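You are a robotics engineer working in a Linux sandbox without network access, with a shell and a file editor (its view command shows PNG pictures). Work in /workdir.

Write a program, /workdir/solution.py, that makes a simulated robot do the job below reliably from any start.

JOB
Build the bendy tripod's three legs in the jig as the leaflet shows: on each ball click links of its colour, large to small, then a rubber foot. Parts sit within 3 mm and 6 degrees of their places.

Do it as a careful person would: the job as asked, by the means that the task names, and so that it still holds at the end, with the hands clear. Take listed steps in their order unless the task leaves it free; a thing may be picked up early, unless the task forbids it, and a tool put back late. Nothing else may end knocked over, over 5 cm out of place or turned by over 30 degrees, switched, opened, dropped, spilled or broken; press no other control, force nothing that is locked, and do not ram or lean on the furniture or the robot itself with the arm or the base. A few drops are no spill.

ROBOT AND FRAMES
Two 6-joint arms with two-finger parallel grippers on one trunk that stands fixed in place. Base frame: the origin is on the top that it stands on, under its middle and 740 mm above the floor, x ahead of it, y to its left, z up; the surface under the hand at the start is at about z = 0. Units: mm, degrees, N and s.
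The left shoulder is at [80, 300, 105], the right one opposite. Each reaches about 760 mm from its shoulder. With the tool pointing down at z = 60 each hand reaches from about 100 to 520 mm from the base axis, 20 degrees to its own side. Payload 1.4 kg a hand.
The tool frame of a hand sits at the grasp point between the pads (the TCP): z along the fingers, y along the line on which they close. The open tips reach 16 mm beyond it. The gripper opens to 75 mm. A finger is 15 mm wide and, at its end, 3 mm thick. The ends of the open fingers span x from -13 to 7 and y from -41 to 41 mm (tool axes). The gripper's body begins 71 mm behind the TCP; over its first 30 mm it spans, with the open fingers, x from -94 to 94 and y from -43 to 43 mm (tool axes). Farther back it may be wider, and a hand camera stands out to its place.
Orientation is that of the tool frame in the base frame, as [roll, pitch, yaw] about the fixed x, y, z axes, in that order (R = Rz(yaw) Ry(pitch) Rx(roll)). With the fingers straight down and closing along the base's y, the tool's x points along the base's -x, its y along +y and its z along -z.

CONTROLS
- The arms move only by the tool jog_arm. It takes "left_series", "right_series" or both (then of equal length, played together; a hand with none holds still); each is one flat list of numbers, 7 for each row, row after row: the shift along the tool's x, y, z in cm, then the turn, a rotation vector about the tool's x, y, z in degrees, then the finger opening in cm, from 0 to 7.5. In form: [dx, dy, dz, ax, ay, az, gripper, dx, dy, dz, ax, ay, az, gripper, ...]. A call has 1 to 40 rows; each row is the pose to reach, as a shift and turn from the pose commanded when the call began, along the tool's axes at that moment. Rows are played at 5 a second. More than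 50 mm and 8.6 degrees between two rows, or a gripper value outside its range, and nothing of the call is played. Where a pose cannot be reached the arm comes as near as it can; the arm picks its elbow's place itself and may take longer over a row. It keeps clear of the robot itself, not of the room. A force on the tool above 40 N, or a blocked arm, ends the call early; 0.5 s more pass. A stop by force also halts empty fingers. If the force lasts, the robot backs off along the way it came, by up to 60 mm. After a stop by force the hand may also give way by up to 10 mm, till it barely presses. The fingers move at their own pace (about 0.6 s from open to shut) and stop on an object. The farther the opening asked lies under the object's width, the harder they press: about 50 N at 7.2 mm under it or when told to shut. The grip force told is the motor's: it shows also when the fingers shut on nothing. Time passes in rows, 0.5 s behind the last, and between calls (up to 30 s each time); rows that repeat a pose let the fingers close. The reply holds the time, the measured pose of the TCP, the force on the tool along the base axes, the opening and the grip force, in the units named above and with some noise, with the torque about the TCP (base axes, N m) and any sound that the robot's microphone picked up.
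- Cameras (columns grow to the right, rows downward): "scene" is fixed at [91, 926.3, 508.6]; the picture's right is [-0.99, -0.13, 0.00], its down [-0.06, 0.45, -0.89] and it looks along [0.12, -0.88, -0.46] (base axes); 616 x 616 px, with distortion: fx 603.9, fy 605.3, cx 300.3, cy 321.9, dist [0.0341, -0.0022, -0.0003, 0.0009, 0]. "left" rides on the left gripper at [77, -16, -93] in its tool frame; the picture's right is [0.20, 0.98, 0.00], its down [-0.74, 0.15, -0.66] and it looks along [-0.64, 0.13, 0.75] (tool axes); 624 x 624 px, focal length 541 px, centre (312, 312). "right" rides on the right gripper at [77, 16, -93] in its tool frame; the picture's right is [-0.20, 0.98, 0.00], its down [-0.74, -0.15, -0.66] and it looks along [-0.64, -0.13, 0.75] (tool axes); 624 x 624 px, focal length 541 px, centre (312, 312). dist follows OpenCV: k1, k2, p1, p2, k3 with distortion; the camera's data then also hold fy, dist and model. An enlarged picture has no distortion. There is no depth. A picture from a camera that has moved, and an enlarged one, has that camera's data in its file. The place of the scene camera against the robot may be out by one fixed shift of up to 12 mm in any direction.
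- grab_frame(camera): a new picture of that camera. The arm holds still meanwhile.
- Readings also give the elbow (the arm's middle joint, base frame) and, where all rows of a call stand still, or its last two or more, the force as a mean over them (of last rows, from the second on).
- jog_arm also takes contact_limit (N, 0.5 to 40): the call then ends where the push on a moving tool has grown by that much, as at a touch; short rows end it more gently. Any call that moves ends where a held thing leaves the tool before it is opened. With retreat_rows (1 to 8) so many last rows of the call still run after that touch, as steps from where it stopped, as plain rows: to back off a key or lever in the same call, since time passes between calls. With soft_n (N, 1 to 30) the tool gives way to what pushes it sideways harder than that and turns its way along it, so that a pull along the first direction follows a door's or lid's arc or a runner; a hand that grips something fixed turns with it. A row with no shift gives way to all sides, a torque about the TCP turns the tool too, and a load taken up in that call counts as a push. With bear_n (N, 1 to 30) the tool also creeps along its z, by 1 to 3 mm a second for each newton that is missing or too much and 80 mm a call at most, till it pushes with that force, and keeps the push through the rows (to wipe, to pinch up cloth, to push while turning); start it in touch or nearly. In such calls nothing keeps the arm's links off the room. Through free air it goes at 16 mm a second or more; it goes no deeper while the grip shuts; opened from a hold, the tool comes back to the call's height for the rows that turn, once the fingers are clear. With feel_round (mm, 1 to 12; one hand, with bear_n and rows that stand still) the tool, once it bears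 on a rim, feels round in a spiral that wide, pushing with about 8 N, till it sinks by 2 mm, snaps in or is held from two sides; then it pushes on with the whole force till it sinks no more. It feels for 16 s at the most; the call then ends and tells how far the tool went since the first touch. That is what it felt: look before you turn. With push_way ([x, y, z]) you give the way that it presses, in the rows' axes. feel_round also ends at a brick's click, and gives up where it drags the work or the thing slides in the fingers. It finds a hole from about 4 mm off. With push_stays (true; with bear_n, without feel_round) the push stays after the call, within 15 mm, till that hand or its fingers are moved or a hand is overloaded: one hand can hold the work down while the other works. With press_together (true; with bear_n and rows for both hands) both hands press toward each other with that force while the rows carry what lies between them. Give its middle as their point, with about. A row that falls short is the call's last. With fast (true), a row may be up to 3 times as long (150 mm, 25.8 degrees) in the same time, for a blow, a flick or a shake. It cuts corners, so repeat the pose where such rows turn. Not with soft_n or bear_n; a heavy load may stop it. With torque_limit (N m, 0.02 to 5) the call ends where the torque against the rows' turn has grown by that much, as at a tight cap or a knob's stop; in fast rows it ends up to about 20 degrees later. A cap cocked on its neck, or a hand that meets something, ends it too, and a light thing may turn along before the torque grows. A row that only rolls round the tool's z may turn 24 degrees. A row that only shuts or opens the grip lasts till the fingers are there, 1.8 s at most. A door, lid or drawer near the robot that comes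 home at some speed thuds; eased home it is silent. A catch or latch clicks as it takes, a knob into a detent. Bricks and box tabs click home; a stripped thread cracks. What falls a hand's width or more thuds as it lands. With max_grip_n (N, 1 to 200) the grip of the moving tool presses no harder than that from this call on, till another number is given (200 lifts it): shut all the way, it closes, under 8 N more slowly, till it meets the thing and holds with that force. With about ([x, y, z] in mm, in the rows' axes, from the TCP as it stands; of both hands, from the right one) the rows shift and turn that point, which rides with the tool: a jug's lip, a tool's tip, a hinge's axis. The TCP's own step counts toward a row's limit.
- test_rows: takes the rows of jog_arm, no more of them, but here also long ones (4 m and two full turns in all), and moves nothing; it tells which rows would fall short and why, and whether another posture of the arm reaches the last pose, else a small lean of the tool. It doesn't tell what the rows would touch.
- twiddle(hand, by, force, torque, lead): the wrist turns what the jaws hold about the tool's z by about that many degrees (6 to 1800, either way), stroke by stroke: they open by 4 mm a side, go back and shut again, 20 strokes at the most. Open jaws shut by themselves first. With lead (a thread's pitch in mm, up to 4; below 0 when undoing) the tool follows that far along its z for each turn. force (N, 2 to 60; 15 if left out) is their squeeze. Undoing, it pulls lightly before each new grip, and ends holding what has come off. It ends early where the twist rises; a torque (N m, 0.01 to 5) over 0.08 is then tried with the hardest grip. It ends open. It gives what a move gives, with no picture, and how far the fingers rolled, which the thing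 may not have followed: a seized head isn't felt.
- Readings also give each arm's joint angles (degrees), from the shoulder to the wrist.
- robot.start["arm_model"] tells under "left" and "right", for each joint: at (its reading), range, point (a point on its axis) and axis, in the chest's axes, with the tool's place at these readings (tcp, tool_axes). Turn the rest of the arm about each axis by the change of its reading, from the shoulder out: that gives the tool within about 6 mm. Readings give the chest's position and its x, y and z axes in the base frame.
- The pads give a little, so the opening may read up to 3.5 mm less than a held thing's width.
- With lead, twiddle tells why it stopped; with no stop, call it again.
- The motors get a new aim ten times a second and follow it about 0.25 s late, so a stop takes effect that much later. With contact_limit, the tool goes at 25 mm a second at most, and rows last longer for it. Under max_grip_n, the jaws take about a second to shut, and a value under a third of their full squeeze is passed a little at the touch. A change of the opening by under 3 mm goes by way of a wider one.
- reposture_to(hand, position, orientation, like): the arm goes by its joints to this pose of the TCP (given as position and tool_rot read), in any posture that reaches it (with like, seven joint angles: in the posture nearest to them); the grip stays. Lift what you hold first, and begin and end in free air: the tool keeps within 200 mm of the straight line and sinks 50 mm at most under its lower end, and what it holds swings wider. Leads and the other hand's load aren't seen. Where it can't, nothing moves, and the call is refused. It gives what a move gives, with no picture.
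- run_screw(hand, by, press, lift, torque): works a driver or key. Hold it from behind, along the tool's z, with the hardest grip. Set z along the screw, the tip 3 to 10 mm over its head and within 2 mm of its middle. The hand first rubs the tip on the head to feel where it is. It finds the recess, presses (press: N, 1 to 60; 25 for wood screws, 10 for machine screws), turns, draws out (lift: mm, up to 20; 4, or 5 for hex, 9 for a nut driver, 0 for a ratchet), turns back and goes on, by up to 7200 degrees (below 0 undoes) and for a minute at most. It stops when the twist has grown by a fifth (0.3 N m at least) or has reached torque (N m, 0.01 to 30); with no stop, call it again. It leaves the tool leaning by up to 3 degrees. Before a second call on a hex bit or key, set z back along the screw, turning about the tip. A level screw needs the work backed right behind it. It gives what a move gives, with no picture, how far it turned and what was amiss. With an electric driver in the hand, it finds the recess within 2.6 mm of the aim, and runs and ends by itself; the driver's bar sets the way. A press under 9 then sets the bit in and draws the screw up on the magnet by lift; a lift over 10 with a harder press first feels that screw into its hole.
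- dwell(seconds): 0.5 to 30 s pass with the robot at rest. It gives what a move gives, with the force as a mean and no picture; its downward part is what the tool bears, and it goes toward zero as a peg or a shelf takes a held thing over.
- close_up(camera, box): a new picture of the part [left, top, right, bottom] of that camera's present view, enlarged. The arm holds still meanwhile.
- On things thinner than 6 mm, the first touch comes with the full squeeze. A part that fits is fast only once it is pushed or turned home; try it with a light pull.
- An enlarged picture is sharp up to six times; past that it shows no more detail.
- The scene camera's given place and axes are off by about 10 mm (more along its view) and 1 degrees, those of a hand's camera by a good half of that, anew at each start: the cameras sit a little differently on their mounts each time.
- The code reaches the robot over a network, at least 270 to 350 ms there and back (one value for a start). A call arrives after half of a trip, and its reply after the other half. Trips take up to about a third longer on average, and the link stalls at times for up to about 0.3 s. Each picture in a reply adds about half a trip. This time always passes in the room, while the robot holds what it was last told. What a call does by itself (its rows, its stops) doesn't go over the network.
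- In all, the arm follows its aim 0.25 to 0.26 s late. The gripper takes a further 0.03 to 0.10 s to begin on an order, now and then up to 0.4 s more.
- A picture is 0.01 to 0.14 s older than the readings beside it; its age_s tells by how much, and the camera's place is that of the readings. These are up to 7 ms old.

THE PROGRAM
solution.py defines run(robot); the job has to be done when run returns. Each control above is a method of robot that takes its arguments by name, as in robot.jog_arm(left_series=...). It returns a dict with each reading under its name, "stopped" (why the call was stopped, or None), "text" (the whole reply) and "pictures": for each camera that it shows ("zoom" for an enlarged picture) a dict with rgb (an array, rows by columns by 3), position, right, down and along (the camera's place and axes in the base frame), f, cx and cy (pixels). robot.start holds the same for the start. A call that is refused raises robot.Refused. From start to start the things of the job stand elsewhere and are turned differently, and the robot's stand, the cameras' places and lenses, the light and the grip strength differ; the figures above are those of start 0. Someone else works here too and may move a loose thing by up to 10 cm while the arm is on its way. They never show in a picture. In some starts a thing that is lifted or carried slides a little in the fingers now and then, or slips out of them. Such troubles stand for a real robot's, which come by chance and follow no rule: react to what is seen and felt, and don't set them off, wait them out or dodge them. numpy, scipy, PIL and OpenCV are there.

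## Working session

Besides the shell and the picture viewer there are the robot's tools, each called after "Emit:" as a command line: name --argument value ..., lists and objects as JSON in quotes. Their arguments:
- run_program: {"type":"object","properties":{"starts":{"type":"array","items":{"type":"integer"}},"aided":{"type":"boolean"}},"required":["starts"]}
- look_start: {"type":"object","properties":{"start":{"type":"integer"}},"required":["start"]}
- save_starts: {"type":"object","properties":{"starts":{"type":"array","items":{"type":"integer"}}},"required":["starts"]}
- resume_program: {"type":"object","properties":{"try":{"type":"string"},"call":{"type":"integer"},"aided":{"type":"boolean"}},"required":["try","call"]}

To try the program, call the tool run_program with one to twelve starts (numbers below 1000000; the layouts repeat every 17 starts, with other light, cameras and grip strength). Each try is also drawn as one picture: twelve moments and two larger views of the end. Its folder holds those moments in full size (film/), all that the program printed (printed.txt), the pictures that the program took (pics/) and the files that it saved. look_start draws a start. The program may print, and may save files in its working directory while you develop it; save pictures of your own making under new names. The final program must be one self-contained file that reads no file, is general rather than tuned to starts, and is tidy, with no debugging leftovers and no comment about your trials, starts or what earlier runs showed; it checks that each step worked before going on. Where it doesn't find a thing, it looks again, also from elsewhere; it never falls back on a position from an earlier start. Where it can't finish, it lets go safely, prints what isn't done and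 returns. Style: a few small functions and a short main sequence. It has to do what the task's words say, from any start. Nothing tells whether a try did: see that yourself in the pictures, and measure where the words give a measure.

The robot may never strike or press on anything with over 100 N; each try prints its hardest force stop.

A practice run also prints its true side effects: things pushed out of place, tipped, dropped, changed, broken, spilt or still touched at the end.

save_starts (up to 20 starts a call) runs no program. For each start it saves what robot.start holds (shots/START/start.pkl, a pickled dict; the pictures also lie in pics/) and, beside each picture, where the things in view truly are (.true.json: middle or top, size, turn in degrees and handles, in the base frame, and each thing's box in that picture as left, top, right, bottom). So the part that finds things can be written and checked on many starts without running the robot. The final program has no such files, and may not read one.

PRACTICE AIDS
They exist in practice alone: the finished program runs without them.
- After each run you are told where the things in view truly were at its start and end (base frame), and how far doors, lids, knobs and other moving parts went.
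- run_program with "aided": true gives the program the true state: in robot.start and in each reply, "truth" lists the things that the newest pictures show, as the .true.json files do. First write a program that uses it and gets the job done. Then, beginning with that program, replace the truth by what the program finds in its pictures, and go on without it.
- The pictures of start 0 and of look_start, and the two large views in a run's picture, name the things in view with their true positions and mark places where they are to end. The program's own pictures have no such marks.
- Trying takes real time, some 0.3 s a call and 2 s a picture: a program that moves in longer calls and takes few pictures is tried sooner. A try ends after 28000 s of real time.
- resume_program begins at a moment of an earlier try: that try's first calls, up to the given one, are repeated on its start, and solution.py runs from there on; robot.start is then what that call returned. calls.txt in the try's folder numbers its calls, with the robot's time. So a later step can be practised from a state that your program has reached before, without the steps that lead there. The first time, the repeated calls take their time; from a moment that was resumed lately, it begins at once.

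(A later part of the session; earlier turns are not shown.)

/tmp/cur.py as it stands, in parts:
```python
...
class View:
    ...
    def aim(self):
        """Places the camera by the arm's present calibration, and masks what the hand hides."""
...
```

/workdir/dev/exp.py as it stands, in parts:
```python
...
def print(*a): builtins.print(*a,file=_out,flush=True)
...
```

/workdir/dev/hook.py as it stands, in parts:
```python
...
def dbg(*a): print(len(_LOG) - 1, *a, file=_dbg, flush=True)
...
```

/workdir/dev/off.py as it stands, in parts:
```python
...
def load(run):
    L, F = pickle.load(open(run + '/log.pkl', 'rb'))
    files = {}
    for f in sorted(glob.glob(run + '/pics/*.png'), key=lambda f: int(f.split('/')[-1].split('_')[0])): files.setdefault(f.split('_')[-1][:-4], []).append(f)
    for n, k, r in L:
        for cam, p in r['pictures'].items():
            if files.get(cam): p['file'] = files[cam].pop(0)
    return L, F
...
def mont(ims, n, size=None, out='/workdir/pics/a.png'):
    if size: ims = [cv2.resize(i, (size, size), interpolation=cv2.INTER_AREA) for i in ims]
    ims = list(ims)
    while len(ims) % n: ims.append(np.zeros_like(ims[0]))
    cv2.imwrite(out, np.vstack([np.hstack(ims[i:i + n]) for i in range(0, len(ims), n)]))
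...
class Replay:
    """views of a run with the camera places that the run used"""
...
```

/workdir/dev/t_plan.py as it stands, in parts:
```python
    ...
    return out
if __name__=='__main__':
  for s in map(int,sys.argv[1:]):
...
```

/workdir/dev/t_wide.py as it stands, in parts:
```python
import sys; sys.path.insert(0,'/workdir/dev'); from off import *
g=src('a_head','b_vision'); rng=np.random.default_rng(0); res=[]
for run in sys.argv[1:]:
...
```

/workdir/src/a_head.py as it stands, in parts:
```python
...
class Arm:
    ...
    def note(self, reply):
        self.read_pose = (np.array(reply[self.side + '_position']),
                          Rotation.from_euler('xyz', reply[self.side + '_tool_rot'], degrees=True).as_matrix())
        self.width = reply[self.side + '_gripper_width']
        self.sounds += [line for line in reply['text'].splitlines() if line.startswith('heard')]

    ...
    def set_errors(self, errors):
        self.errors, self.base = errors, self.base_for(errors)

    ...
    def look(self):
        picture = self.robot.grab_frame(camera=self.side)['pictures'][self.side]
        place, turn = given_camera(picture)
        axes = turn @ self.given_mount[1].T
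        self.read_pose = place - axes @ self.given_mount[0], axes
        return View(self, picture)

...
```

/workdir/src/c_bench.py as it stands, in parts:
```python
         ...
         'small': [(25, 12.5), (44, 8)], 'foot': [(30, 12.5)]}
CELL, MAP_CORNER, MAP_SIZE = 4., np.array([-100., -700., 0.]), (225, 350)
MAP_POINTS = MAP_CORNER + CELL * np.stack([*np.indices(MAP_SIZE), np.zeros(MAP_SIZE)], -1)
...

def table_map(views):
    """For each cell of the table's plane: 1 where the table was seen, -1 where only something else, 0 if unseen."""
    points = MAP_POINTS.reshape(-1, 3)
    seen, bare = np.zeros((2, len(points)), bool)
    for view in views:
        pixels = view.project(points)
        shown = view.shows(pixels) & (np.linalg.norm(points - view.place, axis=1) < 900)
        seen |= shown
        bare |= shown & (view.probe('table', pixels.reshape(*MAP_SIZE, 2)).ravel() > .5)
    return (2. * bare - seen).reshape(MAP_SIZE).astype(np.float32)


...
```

Emit:
run_program --starts '[59,60,61,62,63,64,65,66]' --aided true

```text
start 59: the program ran to its end; ended at 1096 s after 622 calls; force stops 0; side effects: none; picture: runs/025_start59/film.png
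truly, at the start (base frame, mm): large orange link middle [320.0, 159.0, 27.0], turned -6.0 degrees; medium orange link middle [312.0, -171.0, 25.0], turned -37.0 degrees; small orange link middle [373.0, 296.0, 22.0], turned -34.0 degrees; rubber foot middle [303.0, -245.0, 15.0], turned -143.0 degrees; large teal link middle [208.0, -286.0, 27.0], turned -89.0 degrees; medium teal link middle [377.0, 86.0, 25.0], turned -103.0 degrees; small teal link middle [372.0, -263.0, 22.0], turned -142.0 degrees; rubber foot middle [514.0, 267.0, 15.0], turned -85.0 degrees; large white link middle [292.0, 229.0, 27.0], turned 25.0 degrees; small white link middle [407.0, -75.0, 22.0], turned -158.0 degrees; rubber foot middle [33.0, 77.0, 15.0], turned 69.0 degrees; bendy tripod head middle [279.0, -20.0, 46.0], turned -90.0 degrees; leaflet middle [564.0, -1.0, 133.0], turned -83.0 degrees
truly, at the end (base frame, mm): large orange link middle [311.0, -20.0, 95.0], turned -28.0 degrees; medium orange link middle [311.0, -20.0, 135.0], turned -16.0 degrees; small orange link middle [311.0, -20.0, 170.0], turned -86.0 degrees; rubber foot middle [264.0, 7.0, 197.0], turned -100.0 degrees; large teal link middle [264.0, 7.0, 95.0], turned -62.0 degrees; medium teal link middle [264.0, 7.0, 135.0], turned -179.0 degrees; small teal link middle [264.0, 7.0, 170.0], turned -94.0 degrees; rubber foot middle [311.0, -20.0, 197.0], turned -140.0 degrees; large white link middle [264.0, -47.0, 95.0], turned 10.0 degrees; medium white link middle [264.0, -47.0, 135.0], turned 41.0 degrees; small white link middle [264.0, -47.0, 170.0], turned -140.0 degrees; rubber foot middle [264.0, -47.0, 197.0], turned -171.0 degrees; bendy tripod head middle [280.0, -20.0, 46.0], turned -90.0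 degrees
Setback: the medium teal link slipped out.
Setback: the medium teal link slipped out.
Setback: the medium teal link slipped out.
Setback: the medium teal link slipped out.
All three legs are built.

start 60: the program ran to its end; ended at 1001 s after 567 calls; force stops 0; side effects: none; picture: runs/025_start60/film.png
truly, at the start (base frame, mm): large orange link middle [317.0, 393.0, 27.0], turned 60.0 degrees; medium orange link middle [311.0, 315.0, 25.0], turned 47.0 degrees; small orange link middle [348.0, 127.0, 22.0], turned -164.0 degrees; rubber foot middle [375.0, -80.0, 15.0], turned 107.0 degrees; medium teal link middle [144.0, 158.0, 25.0], turned 95.0 degrees; small teal link middle [151.0, 79.0, 22.0], turned -178.0 degrees; large white link middle [415.0, 479.0, 27.0], turned -25.0 degrees; medium white link middle [232.0, -100.0, 25.0], turned -76.0 degrees; small white link middle [239.0, 258.0, 22.0], turned -7.0 degrees; rubber foot middle [214.0, 350.0, 15.0], turned -21.0 degrees; leaflet middle [538.0, 171.0, 133.0], turned -92.0 degrees; bendy tripod head middle [229.0, 130.0, 46.0], turned -90.0 degrees
truly, at the end (base frame, mm): large orange link middle [261.0, 129.0, 95.0], turned 95.0 degrees; medium orange link middle [261.0, 129.0, 135.0], turned 6.0 degrees; small orange link middle [261.0, 129.0, 170.0], turned -163.0 degrees; rubber foot middle [261.0, 129.0, 197.0], turned 118.0 degrees; large teal link middle [214.0, 156.0, 95.0], turned 37.0 degrees; medium teal link middle [214.0, 156.0, 135.0], turned 42.0 degrees; small teal link middle [214.0, 156.0, 170.0], turned 154.0 degrees; rubber foot middle [214.0, 156.0, 197.0], turned 120.0 degrees; large white link middle [214.0, 103.0, 95.0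], turned -56.0 degrees; medium white link middle [214.0, 103.0, 135.0], turned -72.0 degrees; small white link middle [214.0, 103.0, 170.0], turned -68.0 degrees; rubber foot middle [214.0, 103.0, 197.0], turned -118.0 degrees; bendy tripod head middle [230.0, 129.0, 46.0], turned -90.0 degrees; leaflet middle [538.0, 171.0, 133.0], turned -92.0 degrees; dive filter middle [272.0, -795.0, 35.0], turned -90.0 degrees; anti-fog insert middle [310.0, -795.0, 26.0], turned -90.0 degrees
Setback: the large orange link slipped out.
Setback: the large orange link slipped out.
Setback: the large orange link slipped out.
Setback: the large white link slipped out.
All three legs are built.

start 61: the program ran to its end; ended at 1159 s after 651 calls; force stops 0; side effects: none; picture: runs/025_start61/film.png
truly, at the start (base frame, mm): large orange link middle [408.0, 359.0, 27.0], turned -98.0 degrees; medium orange link middle [237.0, -412.0, 25.0], turned -112.0 degrees; small orange link middle [251.0, -166.0, 22.0], turned -144.0 degrees; rubber foot middle [353.0, -147.0, 15.0], turned 124.0 degrees; large teal link middle [365.0, -334.0, 27.0], turned 133.0 degrees; medium teal link middle [213.0, 103.0, 25.0], turned 57.0 degrees; small teal link middle [313.0, -219.0, 22.0], turned 14.0 degrees; rubber foot middle [403.0, -98.0, 15.0], turned 24.0 degrees; large white link middle [212.0, 257.0, 27.0], turned 85.0 degrees; medium white link middle [186.0, -395.0, 25.0], turned -8.0 degrees; small white link middle [246.0, 170.0, 22.0], turned -169.0 degrees; rubber foot middle [347.0, 190.0, 15.0], turned -54.0 degrees; leaflet middle [586.0, 113.0, 133.0], turned -90.0 degrees; bendy tripod head middle [279.0, -20.0, 46.0], turned -90.0 degrees
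truly, at the end (base frame, mm): large orange link middle [311.0, -19.0, 95.0], turned -159.0 degrees; medium orange link middle [311.0, -19.0, 135.0], turned -15.0 degrees; small orange link middle [311.0, -19.0, 170.0], turned -131.0 degrees; rubber foot middle [264.0, 7.0, 197.0], turned 153.0 degrees; large teal link middle [264.0, 7.0, 95.0], turned 149.0 degrees; medium teal link middle [264.0, 7.0, 135.0], turned 55.0 degrees; small teal link middle [264.0, 7.0, 170.0], turned 54.0 degrees; rubber foot middle [264.0, -46.0, 197.0], turned 46.0 degrees; large white link middle [264.0, -46.0, 95.0], turned 69.0 degrees; medium white link middle [264.0, -46.0, 135.0], turned 119.0 degrees; small white link middle [264.0, -46.0, 170.0], turned 174.0 degrees; rubber foot middle [311.0, -19.0, 197.0], turned -85.0 degrees; bendy tripod head middle [280.0, -19.0, 46.0], turned -90.0 degrees
Setback: the large orange link slipped out.
Setback: the large white link slipped out.
Setback: the left arm was held up.
Setback: the legs do not show as they should.
Setback: the large white link is not on its leg.
Setback: the fingers did not close on the large white link.
All three legs are built.

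start 62: the program ran to its end; ended at 1106 s after 561 calls; force stops 0; side effects: tri white large is still touched; picture: runs/025_start62/film.png
truly, at the start (base frame, mm): large orange link middle [134.0, 141.0, 27.0], turned -49.0 degrees; medium orange link middle [317.0, -295.0, 25.0], turned 127.0 degrees; small orange link middle [341.0, 499.0, 22.0], turned -114.0 degrees; rubber foot middle [117.0, -171.0, 15.0], turned -100.0 degrees; large teal link middle [276.0, -200.0, 27.0], turned -44.0 degrees; medium teal link middle [191.0, 118.0, 25.0], turned -63.0 degrees; small teal link middle [285.0, -119.0, 22.0], turned -90.0 degrees; rubber foot middle [157.0, 403.0, 15.0], turned -157.0 degrees; large white link middle [310.0, 336.0, 27.0], turned -84.0 degrees; medium white link middle [415.0, 84.0, 25.0], turned 55.0 degrees; small white link middle [213.0, -55.0, 22.0], turned 162.0 degrees; rubber foot middle [251.0, 301.0, 15.0], turned -79.0 degrees; bendy tripod head middle [279.0, 80.0, 46.0], turned -90.0 degrees; leaflet middle [564.0, 36.0, 133.0], turned -93.0 degrees
truly, at the end (base frame, mm): large orange link middle [309.0, 80.0, 95.0], turned -55.0 degrees; medium orange link middle [309.0, 80.0, 135.0], turned -178.0 degrees; small orange link middle [460.0, 142.0, 11.0], turned -1.0 degrees; rubber foot middle [263.0, 106.0, 197.0], turned -45.0 degrees; large teal link middle [263.0, 106.0, 95.0], turned -20.0 degrees; medium teal link middle [263.0, 106.0, 135.0], turned -87.0 degrees; small teal link middle [263.0, 106.0, 170.0], turned -72.0 degrees; large white link middle [-29.0, 39.0, 14.0], turned 109.0 degrees; medium white link middle [416.0, 83.0, 25.0], turned 53.0 degrees; small white link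 middle [213.0, -55.0, 22.0], turned 162.0 degrees; rubber foot middle [251.0, 301.0, 15.0], turned -79.0 degrees; bendy tripod head middle [279.0, 80.0, 46.0], turned -90.0 degrees
Setback: the large white link slipped out.
Setback: the large white link slipped out.
Setback: the large white link was not found.
Setback: the medium orange link slipped out.
Setback: the small orange link slipped out.
Setback: the small orange link is out of reach.
Not done: small of the orange leg, foot of the orange leg, large of the white leg, medium of the white leg, small of the white leg, foot of the white leg.

start 63: the program ran to its end; ended at 1000 s after 517 calls; force stops 0; side effects: none; picture: runs/025_start63/film.png
truly, at the start (base frame, mm): large orange link middle [149.0, 194.0, 27.0], turned 147.0 degrees; medium orange link middle [261.0, 197.0, 25.0], turned 16.0 degrees; small orange link middle [188.0, 73.0, 22.0], turned 175.0 degrees; rubber foot middle [239.0, -276.0, 15.0], turned -161.0 degrees; large teal link middle [421.0, -107.0, 27.0], turned -130.0 degrees; medium teal link middle [261.0, 484.0, 25.0], turned 177.0 degrees; small teal link middle [357.0, -234.0, 22.0], turned -110.0 degrees; rubber foot middle [197.0, 137.0, 15.0], turned -170.0 degrees; large white link middle [404.0, 212.0, 27.0], turned 111.0 degrees; medium white link middle [329.0, -85.0, 25.0], turned -6.0 degrees; small white link middle [404.0, 49.0, 22.0], turned 152.0 degrees; rubber foot middle [326.0, 270.0, 15.0], turned 39.0 degrees; leaflet middle [565.0, 159.0, 133.0], turned -88.0 degrees; bendy tripod head middle [279.0, 80.0, 46.0], turned -90.0 degrees
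truly, at the end (base frame, mm): large orange link middle [309.0, 79.0, 95.0], turned 128.0 degrees; medium orange link middle [444.0, 207.0, 13.0], turned 180.0 degrees; small orange link middle [188.0, 73.0, 22.0], turned 175.0 degrees; rubber foot middle [239.0, -276.0, 15.0], turned -161.0 degrees; large teal link middle [263.0, 106.0, 95.0], turned -65.0 degrees; medium teal link middle [263.0, 106.0, 135.0], turned 74.0 degrees; small teal link middle [263.0, 106.0, 170.0], turned -52.0 degrees; rubber foot middle [263.0, 106.0, 197.0], turned 167.0 degrees; large white link middle [263.0, 53.0, 95.0], turned 127.0 degrees; medium white link middle [263.0, 53.0, 135.0], turned 0.0 degrees; small white link middle [263.0, 53.0, 170.0], turned 167.0 degrees; rubber foot middle [263.0, 53.0, 197.0], turned -5.0 degrees; bendy tripod head middle [278.0, 79.0, 46.0], turned -90.0 degrees; leaflet middle [565.0, 159.0, 133.0], turned -88.0 degrees
Setback: the large teal link slipped out.
Setback: a part has been moved.
Setback: the medium orange link slipped out.
Setback: the medium orange link slipped out.
Setback: the medium orange link is out of reach.
Setback: the medium white link slipped out.
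Not done: medium of the orange leg, small of the orange leg, foot of the orange leg.

start 64: the program ran to its end; ended at 890 s after 469 calls; force stops 0; side effects: none; picture: runs/025_start64/film.png
truly, at the start (base frame, mm): large orange link middle [317.0, 260.0, 27.0], turned -108.0 degrees; medium orange link middle [113.0, -126.0, 25.0], turned -146.0 degrees; small orange link middle [198.0, 400.0, 22.0], turned -1.0 degrees; rubber foot middle [289.0, -172.0, 15.0], turned -47.0 degrees; large teal link middle [133.0, 43.0, 27.0], turned -50.0 degrees; medium teal link middle [176.0, 106.0, 25.0], turned 67.0 degrees; small teal link middle [173.0, -90.0, 22.0], turned -69.0 degrees; rubber foot middle [329.0, 315.0, 15.0], turned 171.0 degrees; large white link middle [201.0, 200.0, 27.0], turned 107.0 degrees; medium white link middle [300.0, -290.0, 25.0], turned -24.0 degrees; small white link middle [424.0, -30.0, 22.0], turned 136.0 degrees; rubber foot middle [229.0, 509.0, 15.0], turned 18.0 degrees; bendy tripod head middle [279.0, 80.0, 46.0], turned -90.0 degrees; leaflet middle [588.0, 83.0, 133.0], turned -86.0 degrees
truly, at the end (base frame, mm): large orange link middle [310.0, 79.0, 95.0], turned -147.0 degrees; medium orange link middle [310.0, 79.0, 135.0], turned -97.0 degrees; small orange link middle [310.0, 79.0, 170.0], turned -112.0 degrees; medium teal link middle [176.0, 106.0, 25.0], turned 67.0 degrees; small teal link middle [173.0, -90.0, 22.0], turned -69.0 degrees; rubber foot middle [310.0, 79.0, 197.0], turned 126.0 degrees; medium white link middle [264.0, 53.0, 135.0], turned 30.0 degrees; small white link middle [264.0, 53.0, 170.0], turned 98.0 degrees; rubber foot middle [264.0, 53.0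, 197.0], turned -86.0 degrees; bendy tripod head middle [279.0, 79.0, 46.0], turned -90.0 degrees
Setback: a part has been moved.
Setback: the large teal link slipped out.
Setback: the left arm was held up.
Setback: the large teal link slipped out.
Setback: the large teal link is out of reach.
Setback: the medium orange link slipped out.
Setback: the rubber foot slipped out.
Not done: large of the teal leg, medium of the teal leg, small of the teal leg, foot of the teal leg.

start 65: the program ran to its end; ended at 1192 s after 661 calls; force stops 0; side effects: none; picture: runs/025_start65/film.png
truly, at the start (base frame, mm): large orange link middle [224.0, 318.0, 27.0], turned -105.0 degrees; medium orange link middle [185.0, 216.0, 25.0], turned 92.0 degrees; small orange link middle [292.0, 532.0, 22.0], turned 0.0 degrees; rubber foot middle [133.0, 42.0, 15.0], turned 149.0 degrees; large teal link middle [340.0, 3.0, 27.0], turned -124.0 degrees; medium teal link middle [294.0, 367.0, 25.0], turned 103.0 degrees; small teal link middle [424.0, 54.0, 22.0], turned -103.0 degrees; rubber foot middle [365.0, 285.0, 15.0], turned -93.0 degrees; large white link middle [307.0, 484.0, 27.0], turned 174.0 degrees; medium white link middle [411.0, 211.0, 25.0], turned -30.0 degrees; small white link middle [197.0, -54.0, 22.0], turned -49.0 degrees; rubber foot middle [148.0, 104.0, 15.0], turned 29.0 degrees; leaflet middle [588.0, 197.0, 133.0], turned -94.0 degrees; bendy tripod head middle [279.0, 130.0, 46.0], turned -90.0 degrees
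truly, at the end (base frame, mm): medium orange link middle [310.0, 129.0, 135.0], turned 61.0 degrees; small orange link middle [310.0, 129.0, 170.0], turned -74.0 degrees; rubber foot middle [263.0, 103.0, 197.0], turned 135.0 degrees; large teal link middle [283.0, 121.0, 80.0], turned -137.0 degrees; medium teal link middle [294.0, 367.0, 25.0], turned 103.0 degrees; small teal link middle [424.0, 54.0, 22.0], turned -103.0 degrees; rubber foot middle [310.0, 129.0, 197.0], turned -121.0 degrees; large white link middle [263.0, 103.0, 95.0], turned 113.0 degrees; medium white link middle [263.0, 103.0, 135.0], turned -21.0 degrees; small white link middle [263.0, 103.0, 170.0], turned -25.0 degrees; rubber foot middle [148.0, 104.0, 15.0], turned 29.0 degrees; bendy tripod head middle [279.0, 130.0, 46.0], turned -90.0 degrees
Setback: the large white link slipped out.
Setback: the large teal link slipped out.
Setback: the large teal link was not found.
Setback: the medium white link slipped out.
Setback: the small orange link slipped out.
Setback: a part has been moved.
Not done: large of the teal leg, medium of the teal leg, small of the teal leg, foot of the teal leg.

start 66: the program ran to its end; ended at 775 s after 359 calls; force stops 0; side effects: none; picture: runs/025_start66/film.png
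truly, at the start (base frame, mm): large orange link middle [381.0, 361.0, 27.0], turned 162.0 degrees; medium orange link middle [227.0, 192.0, 25.0], turned -162.0 degrees; small orange link middle [286.0, 283.0, 22.0], turned 46.0 degrees; rubber foot middle [253.0, -10.0, 15.0], turned 157.0 degrees; large teal link middle [213.0, 25.0, 27.0], turned 71.0 degrees; medium teal link middle [474.0, 387.0, 25.0], turned -2.0 degrees; small teal link middle [155.0, 111.0, 22.0], turned -59.0 degrees; rubber foot middle [569.0, 309.0, 15.0], turned -89.0 degrees; large white link middle [368.0, -1.0, 27.0], turned -45.0 degrees; medium white link middle [165.0, -40.0, 25.0], turned -63.0 degrees; small white link middle [57.0, 77.0, 22.0], turned -9.0 degrees; rubber foot middle [419.0, 467.0, 15.0], turned 132.0 degrees; bendy tripod head middle [325.0, 142.0, 46.0], turned -135.0 degrees; leaflet middle [497.0, -102.0, 133.0], turned -136.0 degrees
truly, at the end (base frame, mm): large orange link middle [347.0, 120.0, 95.0], turned 119.0 degrees; medium orange link middle [227.0, 192.0, 25.0], turned -162.0 degrees; small orange link middle [286.0, 283.0, 22.0], turned 46.0 degrees; rubber foot middle [253.0, -10.0, 15.0], turned 157.0 degrees; large teal link middle [333.0, 172.0, 95.0], turned 84.0 degrees; medium teal link middle [474.0, 387.0, 25.0], turned -2.0 degrees; small teal link middle [155.0, 111.0, 22.0], turned -59.0 degrees; rubber foot middle [569.0, 309.0, 15.0], turned -89.0 degrees; large white link middle [130.0, -318.0, 14.0], turned 80.0 degrees; medium white link middle [161.0, -45.0, 25.0], turned -63.0 degrees; small white link middle [57.0, 77.0, 22.0], turned -9.0 degrees; rubber foot middle [419.0, 467.0, 15.0], turned 132.0 degrees;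 bendy tripod head middle [325.0, 142.0, 46.0], turned -135.0 degrees; leaflet middle [497.0, -102.0, 133.0], turned -136.0 degrees
Setback: the large white link slipped out.
Setback: the large white link slipped out.
Setback: the large white link slipped out.
Setback: the right arm was stopped: stopped in row 6 (right hand): the arm was blocked (forearm on something outside); the commanded pose is now the measured one.
Setback: the right arm was stopped: stopped in row 3 (right hand): the arm was blocked (forearm on something outside); the commanded pose is now the measured one.
Setback: the right arm was stopped: stopped in row 4 (right hand): the arm was blocked (forearm on something outside); the commanded pose is now the measured one.
Setback: the arms keep running into something.
Setback: the large white link slipped out.
Not done: medium of the orange leg, small of the orange leg, foot of the orange leg, medium of the teal leg, small of the teal leg, foot of the teal leg, large of the white leg, medium of the white leg, small of the white leg, foot of the white leg.
```

```bash
cd /workdir; for s in 66 61; do echo == $s; grep -E "PICK|SETBACK|SEARCH|found|DOWN|STAGED|!!|survey" runs/025_start$s/dbg.txt | cut -c1-250 | head -42; done
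```

```text
== 66
60 survey (array([320.6, 142.4,   0. ]), np.float64(-45.029307403520086)) (array([428., -32.,   0.]), np.float64(-46.0)) 12 [-0.4 -0.3 -0.4  0.   1.5  2.   0.4  0.3  0.4  0.1 -0.5 -1.  12.7 -0.1 -0.   0.2 -0.2 -0.5  2.1] [ 0.2 -0.8 -0.4 -0.4 -0.3 -3.
60 PICK large orange link [375.3 360.5   0. ]  left 22 clock 98.7
83    !! None ['heard: snap']
87 PICK large teal link [210.7  25.    0. ]  left 22 clock 161.6
112    !! None ['heard: snap']
116 PICK large white link [364.3  -0.3   0. ]  left 27 clock 202.7
129 STAGED SLIP large white link [287.2 116.7 152.2]
133   SETBACK in click_on the large white link slipped out 
133 SEARCH ('large', 'white')
163   found [(array([177.1,  59.3,  20.7]), array([-0.9, -0.3, -0.2]), np.float64(0.78))] others [('small white link', array([278.1,  96.8,   0. ]), np.float64(0.6))]
163 PICK large white link [177.1  59.3  20.7] [-0.9 -0.3 -0.2] right 0 clock 287.9
173 STAGED SLIP large white link [165.2  54.8  70.6]
177   SETBACK in pick the large white link slipped out 
177 SEARCH ('large', 'white')
207   found [(array([168.7,  57.7,  20.7]), array([-0.9, -0.3, -0.2]), np.float64(0.76))] others [('small white link', array([276. ,  95.4,   0. ]), np.float64(0.6))]
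207 PICK large white link [168.7  57.7  20.7] [-0.9 -0.3 -0.2] right 0 clock 389.0
218 DOWN (array([ 332., -412.,    0.]), Approach(cost=np.float64(0.0), azimuth=np.float64(-22.782408204781518), away=array([ 7.7, -3.2, 67.5]))) tilt -102.0810458376869 -7.081045837686901
218 STAGED SLIP large white link [224.8 -15.8 138.3]
219    !! None ['heard: thud']
222 SEARCH ('large', 'white')
279   found [] others [('small white link', array([275.9,  95.2,   0. ]), np.float64(0.6))]
279 SEARCH ('large', 'white')
335   found [(array([194.2, -11.5,  20.7]), array([-1. ,  0.1, -0.2]), np.float64(0.79))] others [('small white link', array([275.9,  95.2,   0. ]), np.float64(0.6))]
335 PICK large white link [194.2 -11.5  20.7] [-1.   0.1 -0.2] right 0 clock 682.3
348 DOWN (array([ 356., -388.,    0.]), Approach(cost=np.float64(0.0), azimuth=np.float64(-17.067702332001804), away=array([-2.9,  0.9, 67.9]))) tilt -92.4799423293853 2.5200576706147046
350    !! stopped in row 6 (right hand): the arm was blocked (forearm on something outside); the commanded pose is now the measured one []
351 DOWN (array([ 356., -388.,    0.]), Approach(cost=np.float64(0.0), azimuth=np.float64(-17.067702332001804), away=array([-2.9,  0.9, 67.9]))) tilt -92.4799423293853 2.5200576706147046
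352    !! stopped in row 3 (right hand): the arm was blocked (forearm on something outside); the commanded pose is now the measured one []
353 DOWN (array([ 356., -388.,    0.]), Approach(cost=np.float64(0.0), azimuth=np.float64(-17.067702332001804), away=array([-2.9,  0.9, 67.9]))) tilt -92.4799423293853 2.5200576706147046
354    !! stopped in row 4 (right hand): the arm was blocked (forearm on something outside); the commanded pose is now the measured one []
355 DOWN (array([ 356., -388.,    0.]), Approach(cost=np.float64(0.0), azimuth=np.float64(-17.067702332001804), away=array([-2.9,  0.9, 67.9]))) tilt -92.4799423293853 2.5200576706147046
355 STAGED SLIP large white link [ 329.5 -377.1  118.5]
356    !! stopped in row 4 (right hand): the arm was blocked (forearm on something outside); the commanded pose is now the measured one ['heard: thud']
== 61
60 survey (array([274.5, -20.4,   0. ]), np.float64(0.11668073571385286)) (array([488., 112.,   0.]), np.float64(0.0)) 12 [-0.9 -0.3 -0.8  1.6  2.9  0.7  0.4  0.3  0.5  0.2 -7.1 -1.4 -4.1  0.1 -0.3 -0.4 -0.4 -1.3  2.8] [ 0.3 -0.6 -0.5  0.8 -0.5 -0.8 
60 PICK large orange link [401.4 356.    0. ]  left 22 clock 99.5
70 STAGED SLIP large orange link [388.6 352.7  57.9]
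74   SETBACK in pick the large orange link slipped out 
74 SEARCH ('large', 'orange')
103   found [(array([401.5, 355. ,   0. ]), array([0., 0., 1.]), np.float64(0.85))] others []
103 PICK large orange link [401.5 355.    0. ]  left 22 clock 200.4
129    !! None ['heard: snap']
133 PICK large teal link [ 411.2 -376.6    0. ]  right 27 clock 250.6
163    !! None ['heard: snap']
167 PICK large white link [208.6 256.8   0. ]  left 17 clock 307.3
176 STAGED SLIP large white link [189.7 250.   78.2]
180   SETBACK in pick the large white link slipped out 
180 SEARCH ('large', 'white')
209   found [(array([199.7, 254. ,   0. ]), array([0., 0., 1.]), np.float64(0.73))] others []
209 PICK large white link [199.7 254.    0. ]  left 17 clock 389.8
219 STAGED SLIP large white link [265.1 -35.7 125.4]
223 STAGED SLIP large white link [262.2 -41.3 108.2]
225    !! None ['heard: snap']
235   SETBACK in click_on the left arm was held up 
235 PICK medium orange link [ 235.  -412.6    0. ]  right 22 clock 454.7
236    !! None ['heard: pop']
260    !! None ['heard: snap']
264 PICK medium teal link [209.5 102.7   0. ]  left 22 clock 505.7
280   SETBACK in measure_legs the legs do not show as they should 0.54/0.23 0.75/0.31 0.00/0.00 0.35/0.08 0.72/0.72 0.93/0.52 0.17/0.97
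280   SETBACK in joining_pose the legs do not show as they should 
281   SETBACK in click_on the legs do not show as they should 
281 DOWN (array([380., 284.,   0.]), Approach(cost=np.float64(0.0), azimuth=np.float64(-2.248200696747968), away=array([-24.2,   1. ,  63.5]))) tilt 20.894538254883656 20.894538254883656
295 PICK medium teal link [380. 284.   0.]  left 22 clock 561.2
317    !! None ['heard: snap']
321   SETBACK in click_on the large white link is not on its leg 
321 SEARCH ('large', 'white')
350   found [(array([185.2, -34.3,  20.7]), array([-0.9,  0.5, -0.2]), np.float64(0.79))] others []
350 PICK large white link [185.2 -34.3  20.7] [-0.9  0.5 -0.2] left 45 clock 649.7
360   SETBACK in pick the fingers did not close on the large white link 
360 SEARCH ('large', 'white')
389   found [(array([187.6, -31.3,  20.7]), array([-0.9,  0.4, -0.2]), np.float64(0.8))] others []
389 PICK large white link [187.6 -31.3  20.7] [-0.9  0.4 -0.2] left 45 clock 741.3
398 DOWN (array([ 92., 116.,   0.]), Approach(cost=np.float64(6.234233102616519), azimuth=np.float64(-6.196979954264378), away=array([43.5, -4.7, 52.1]))) tilt -57.52887561631832 -40.0
410 PICK large white link [ 92. 116.   0.]  right 32 clock 796.9
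439    !! None ['heard: snap']
443 PICK medium white link [ 185.3 -395.6    0. ]  right 22 clock 851.6
```

View /workdir/runs/025_start66/film.png

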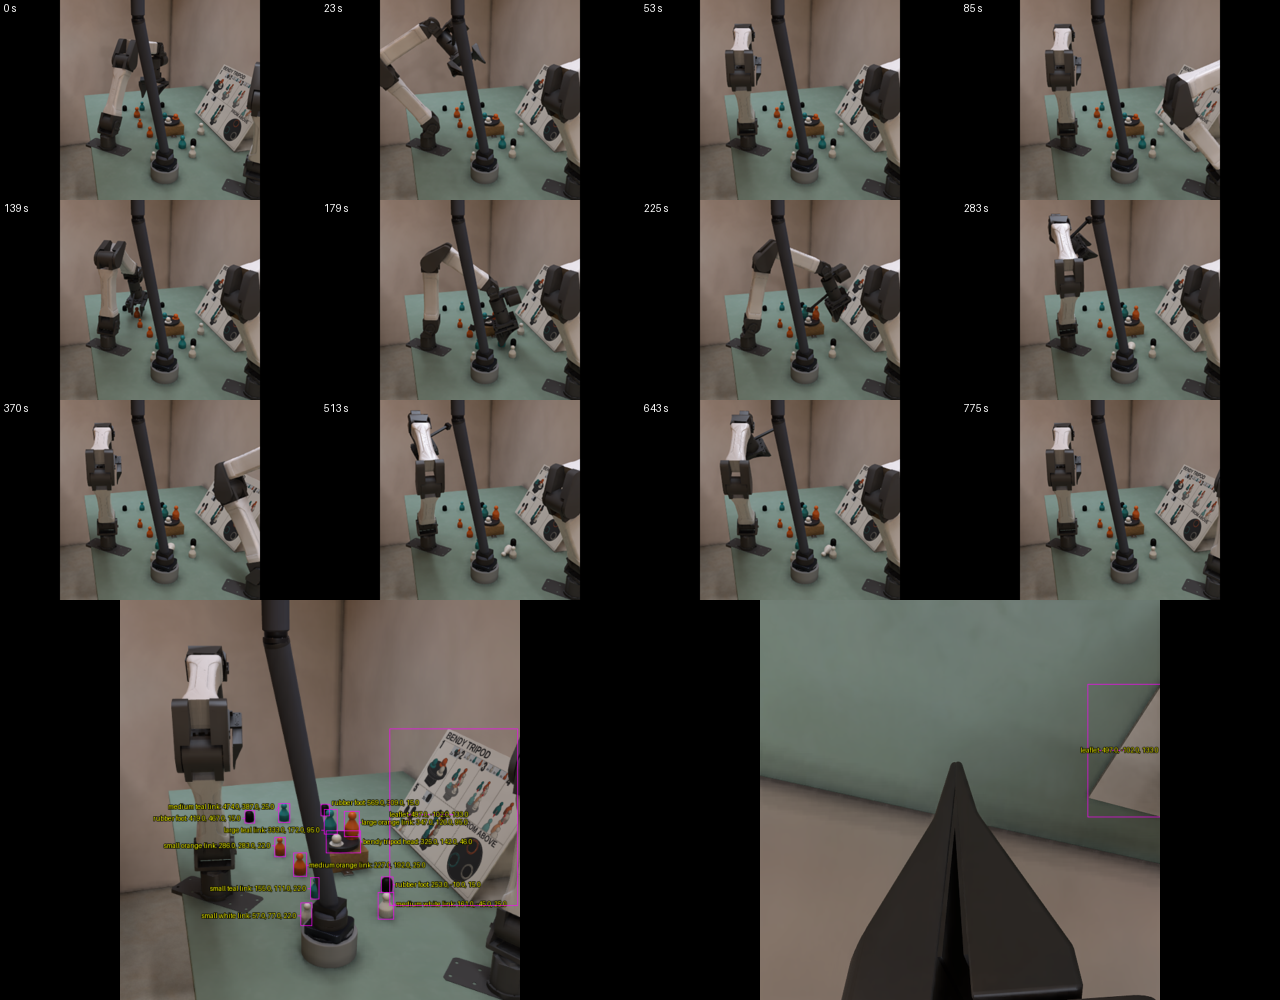

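```bash
cd /workdir; export OMP_NUM_THREADS=1; cat > dev/t_map.py <<'E'
"""top view mosaics of runs' surveys"""
import sys,re; sys.path.insert(0,'/workdir/dev'); from off import *
g=src('a_head','b_vision','c_bench'); ims=[]
def errors(run):
    t=next(l for l in open(run+'/dbg.txt') if ' survey ' in l); E=re.findall(r'\[([^\[\]]*)\]',t)
    return [np.array(e.split(),float) for e in E[-2:]], np.array(E[1].replace(',',' ').split(),float), float(re.findall(r'float64\((.*?)\)',t)[1])
if __name__=='__main__':
  for run in sys.argv[2:]:
    R=Replay(g,run); E,edge,lean=errors(run)
    for a,e in zip(R.arms.values(),E): a.set_errors(e)
    V=[R.raw(i).aim() for i,x in enumerate(R.L[:61]) if x[0]=='grab_frame']
    G=g['table_map'](V); im=np.zeros((*G.shape,3),np.uint8); im[G>0]=(120,180,120); im[G<0]=(60,60,160)
    def px(p): return tuple(((p-g['MAP_CORNER'])[1::-1]/4).astype(int))
    for b in (0,193): cv2.line(im,px(edge+b*g['heading'](lean)+210*g['heading'](lean+90)),px(edge+b*g['heading'](lean)-210*g['heading'](lean+90)),(255,255,255),1)
    for y in (-300,0,300): cv2.circle(im,px(np.array([60*(y!=0),y,0])),6,(0,255,255),1)
    im=im[::-1,::-1].copy(); cv2.putText(im,run[-7:]+f' L{int(run.split("start")[1])%17}',(3,14),0,.45,(255,255,255),1); ims.append(im)
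  mont(ims,int(sys.argv[1]))
E
python3 dev/t_map.py 4 runs/024_start* runs/025_start* runs/021_start33
```

```text
(no output)
```

View /workdir/pics/a.png

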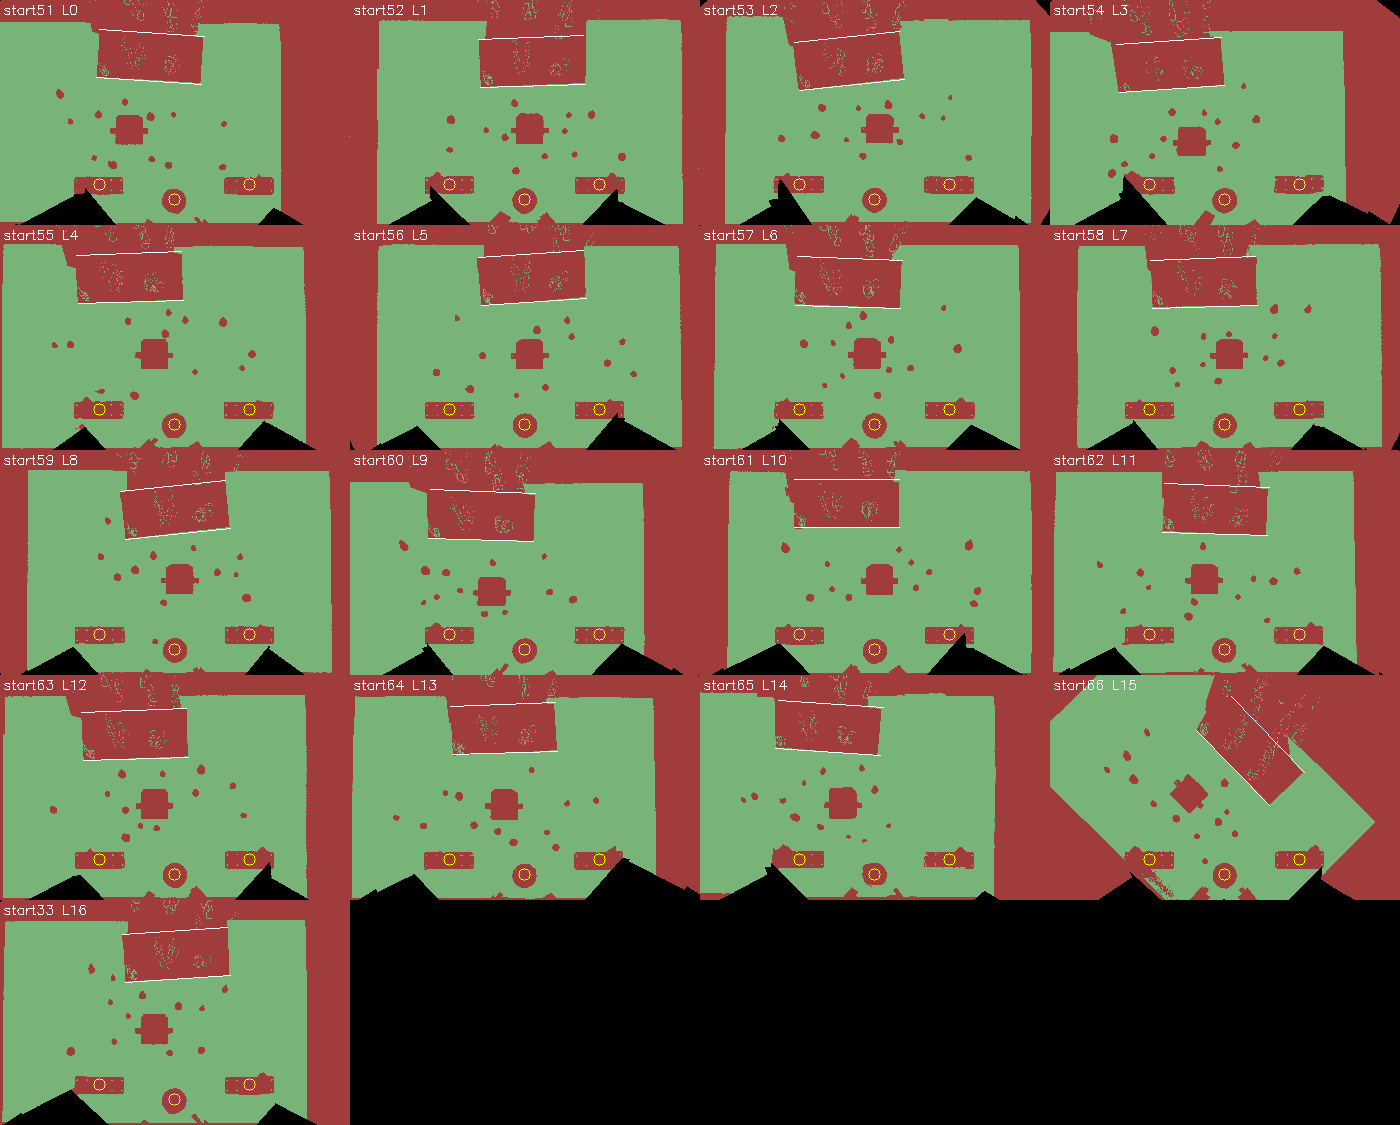

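```bash
cd /workdir; export OMP_NUM_THREADS=1; cat > /tmp/h.py <<'E'
import sys; sys.path.insert(0,'/workdir/dev'); from off import *
g=src('a_head','b_vision','c_bench','d_plan')
L,F=load('runs/025_start66'); robot=types.SimpleNamespace(start=L[0][2]); a=g['Arm'](robot,'right')
edge=np.array([428.,-32,0]); B=g['heading'](-45.); A=g['heading'](45.)
for i in (0,349,350,351,352,353,354,356):
    r=L[i][2]
    if 'right_position' not in r: continue
    a.note(r); P,ax,J=g['forward'](a.foot,a.read_q); S=g['link_spheres'](a.read_q,J)
    print(i,P,a.read_q,r['right_wrist_force'],'wrist,cross,motor behind/along/z',*[np.array([(s-edge)@B,(s-edge)@A,s[2]]) for s in S[-3:]])
print(L[350][2]['text'])
ims=[cv2.imread(list(L[i][2]['pictures'].values())[0]['file']) for i in range(30,61) if L[i][0]=='grab_frame' and L[i][1]['camera']=='right']
mont([ims[k] for k in (0,1,7,8,9,10)],3,400)
E
python3 /tmp/h.py
```

```text
0 [ 309.  -297.   180.4] [  0.5 -20.4 110.7  61.1   0.1   0.9] [0.6, -0.3, -0.2] wrist,cross,motor behind/along/z [  50.8 -326.2  411.3] [  75.6 -301.   346.3] [  35.6 -341.7  315.2]
349 [ 200.5 -347.4  174.7] [-20.1 -38.6 119.3  74.4   0.4   3.2] [0.5, 0.4, 1.0] wrist,cross,motor behind/along/z [   8.7 -412.8  410. ] [  36.9 -399.6  342.9] [ -16.5 -424.5  315.5]
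350 [ 274.2 -368.9  160.7] [-18.7  -2.8  99.1  80.9   0.3   3.1] [-1.0, 0.4, 0.6] wrist,cross,motor behind/along/z [ 159.8 -335.8  401.6] [ 163.  -334.2  327.6] [ 104.8 -362.9  324.4]
351 [ 275.4 -369.3  160.6] [-18.7  -2.9  99.1  80.5   0.4   3.1] [-1.0, -0.1, 0.7] wrist,cross,motor behind/along/z [ 159.5 -336.2  401.7] [ 163.2 -334.3  327.8] [ 105.  -363.   324.1]
352 [ 257.9 -363.3  170.2] [-18.6  -1.1  96.3  87.9   0.4   2.8] [0.0, -0.1, 0.3] wrist,cross,motor behind/along/z [ 166.2 -332.1  406.5] [ 162.7 -333.9  332.6] [ 104.5 -362.8  336.1]
353 [ 255.6 -362.9  171. ] [-18.7  -1.1  96.2  88.5   0.3   2.8] [-0.8, -0.5, -0.2] wrist,cross,motor behind/along/z [ 166.1 -332.5  406.8] [ 162.  -334.5  332.9] [ 103.8 -363.3  337. ]
354 [ 251.  -361.8  172.7] [-18.6  -0.3  95.6  90.4   0.1   2.9] [1.1, -0.4, 1.8] wrist,cross,motor behind/along/z [ 169.6 -330.6  406.1] [ 163.  -333.8  332.5] [ 105.  -362.6  339. ]
356 [ 248.3 -360.5  170.4] [-18.5  -0.8  96.7  90.    0.2   2.6] [-0.2, -0.9, 0.9] wrist,cross,motor behind/along/z [ 167.5 -331.2  403.6] [ 160.7 -334.6  330. ] [ 102.8 -363.4  336.7]
clock: 740.7
left_position: [211.6, 399.6, 234.4]
left_tool_rot: [-176.8, 26.5, -141.9]
left_wrist_force: [-0.7, 0.5, -0.6]
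left_torque: [0.0, 0.03, 0.03]
left_gripper_width: 74.8
left_gripper_force: 0.0
left_joint angles: [-35.9, -27.8, 0.0, 100.5, 80.8, 87.8, 2.0]
left_elbow: [-23.1, 240.8, 338.8]
right_position: [274.2, -368.9, 160.7]
right_tool_rot: [179.5, 2.8, 158.2]
right_wrist_force: [-1.0, 0.4, 0.6]
right_torque: [0.02, 0.07, -0.03]
right_gripper_width: 31.4
right_gripper_force: 52.4
right_joint angles: [-18.8, -2.8, 0.0, 98.8, 81.2, 89.6, 3.1]
right_elbow: [67.5, -300.9, 369.8]
right joints allow a turn about the tool's z of: [120.0, -130.0]
the right forearm leant on something, up to 45 N
chest position: [0.3, -0.1, 105.0]
chest axes: [[1.0, 0.0001, 0.0], [-0.0001, 1.0, 0.0], [0.0, 0.0, 1.0]]
hardest press of base, trunk or arm so far: 43 N
stops so far: 1
stopped in row 6 (right hand): the arm was blocked (forearm on something outside); the commanded pose is now the measured one
```

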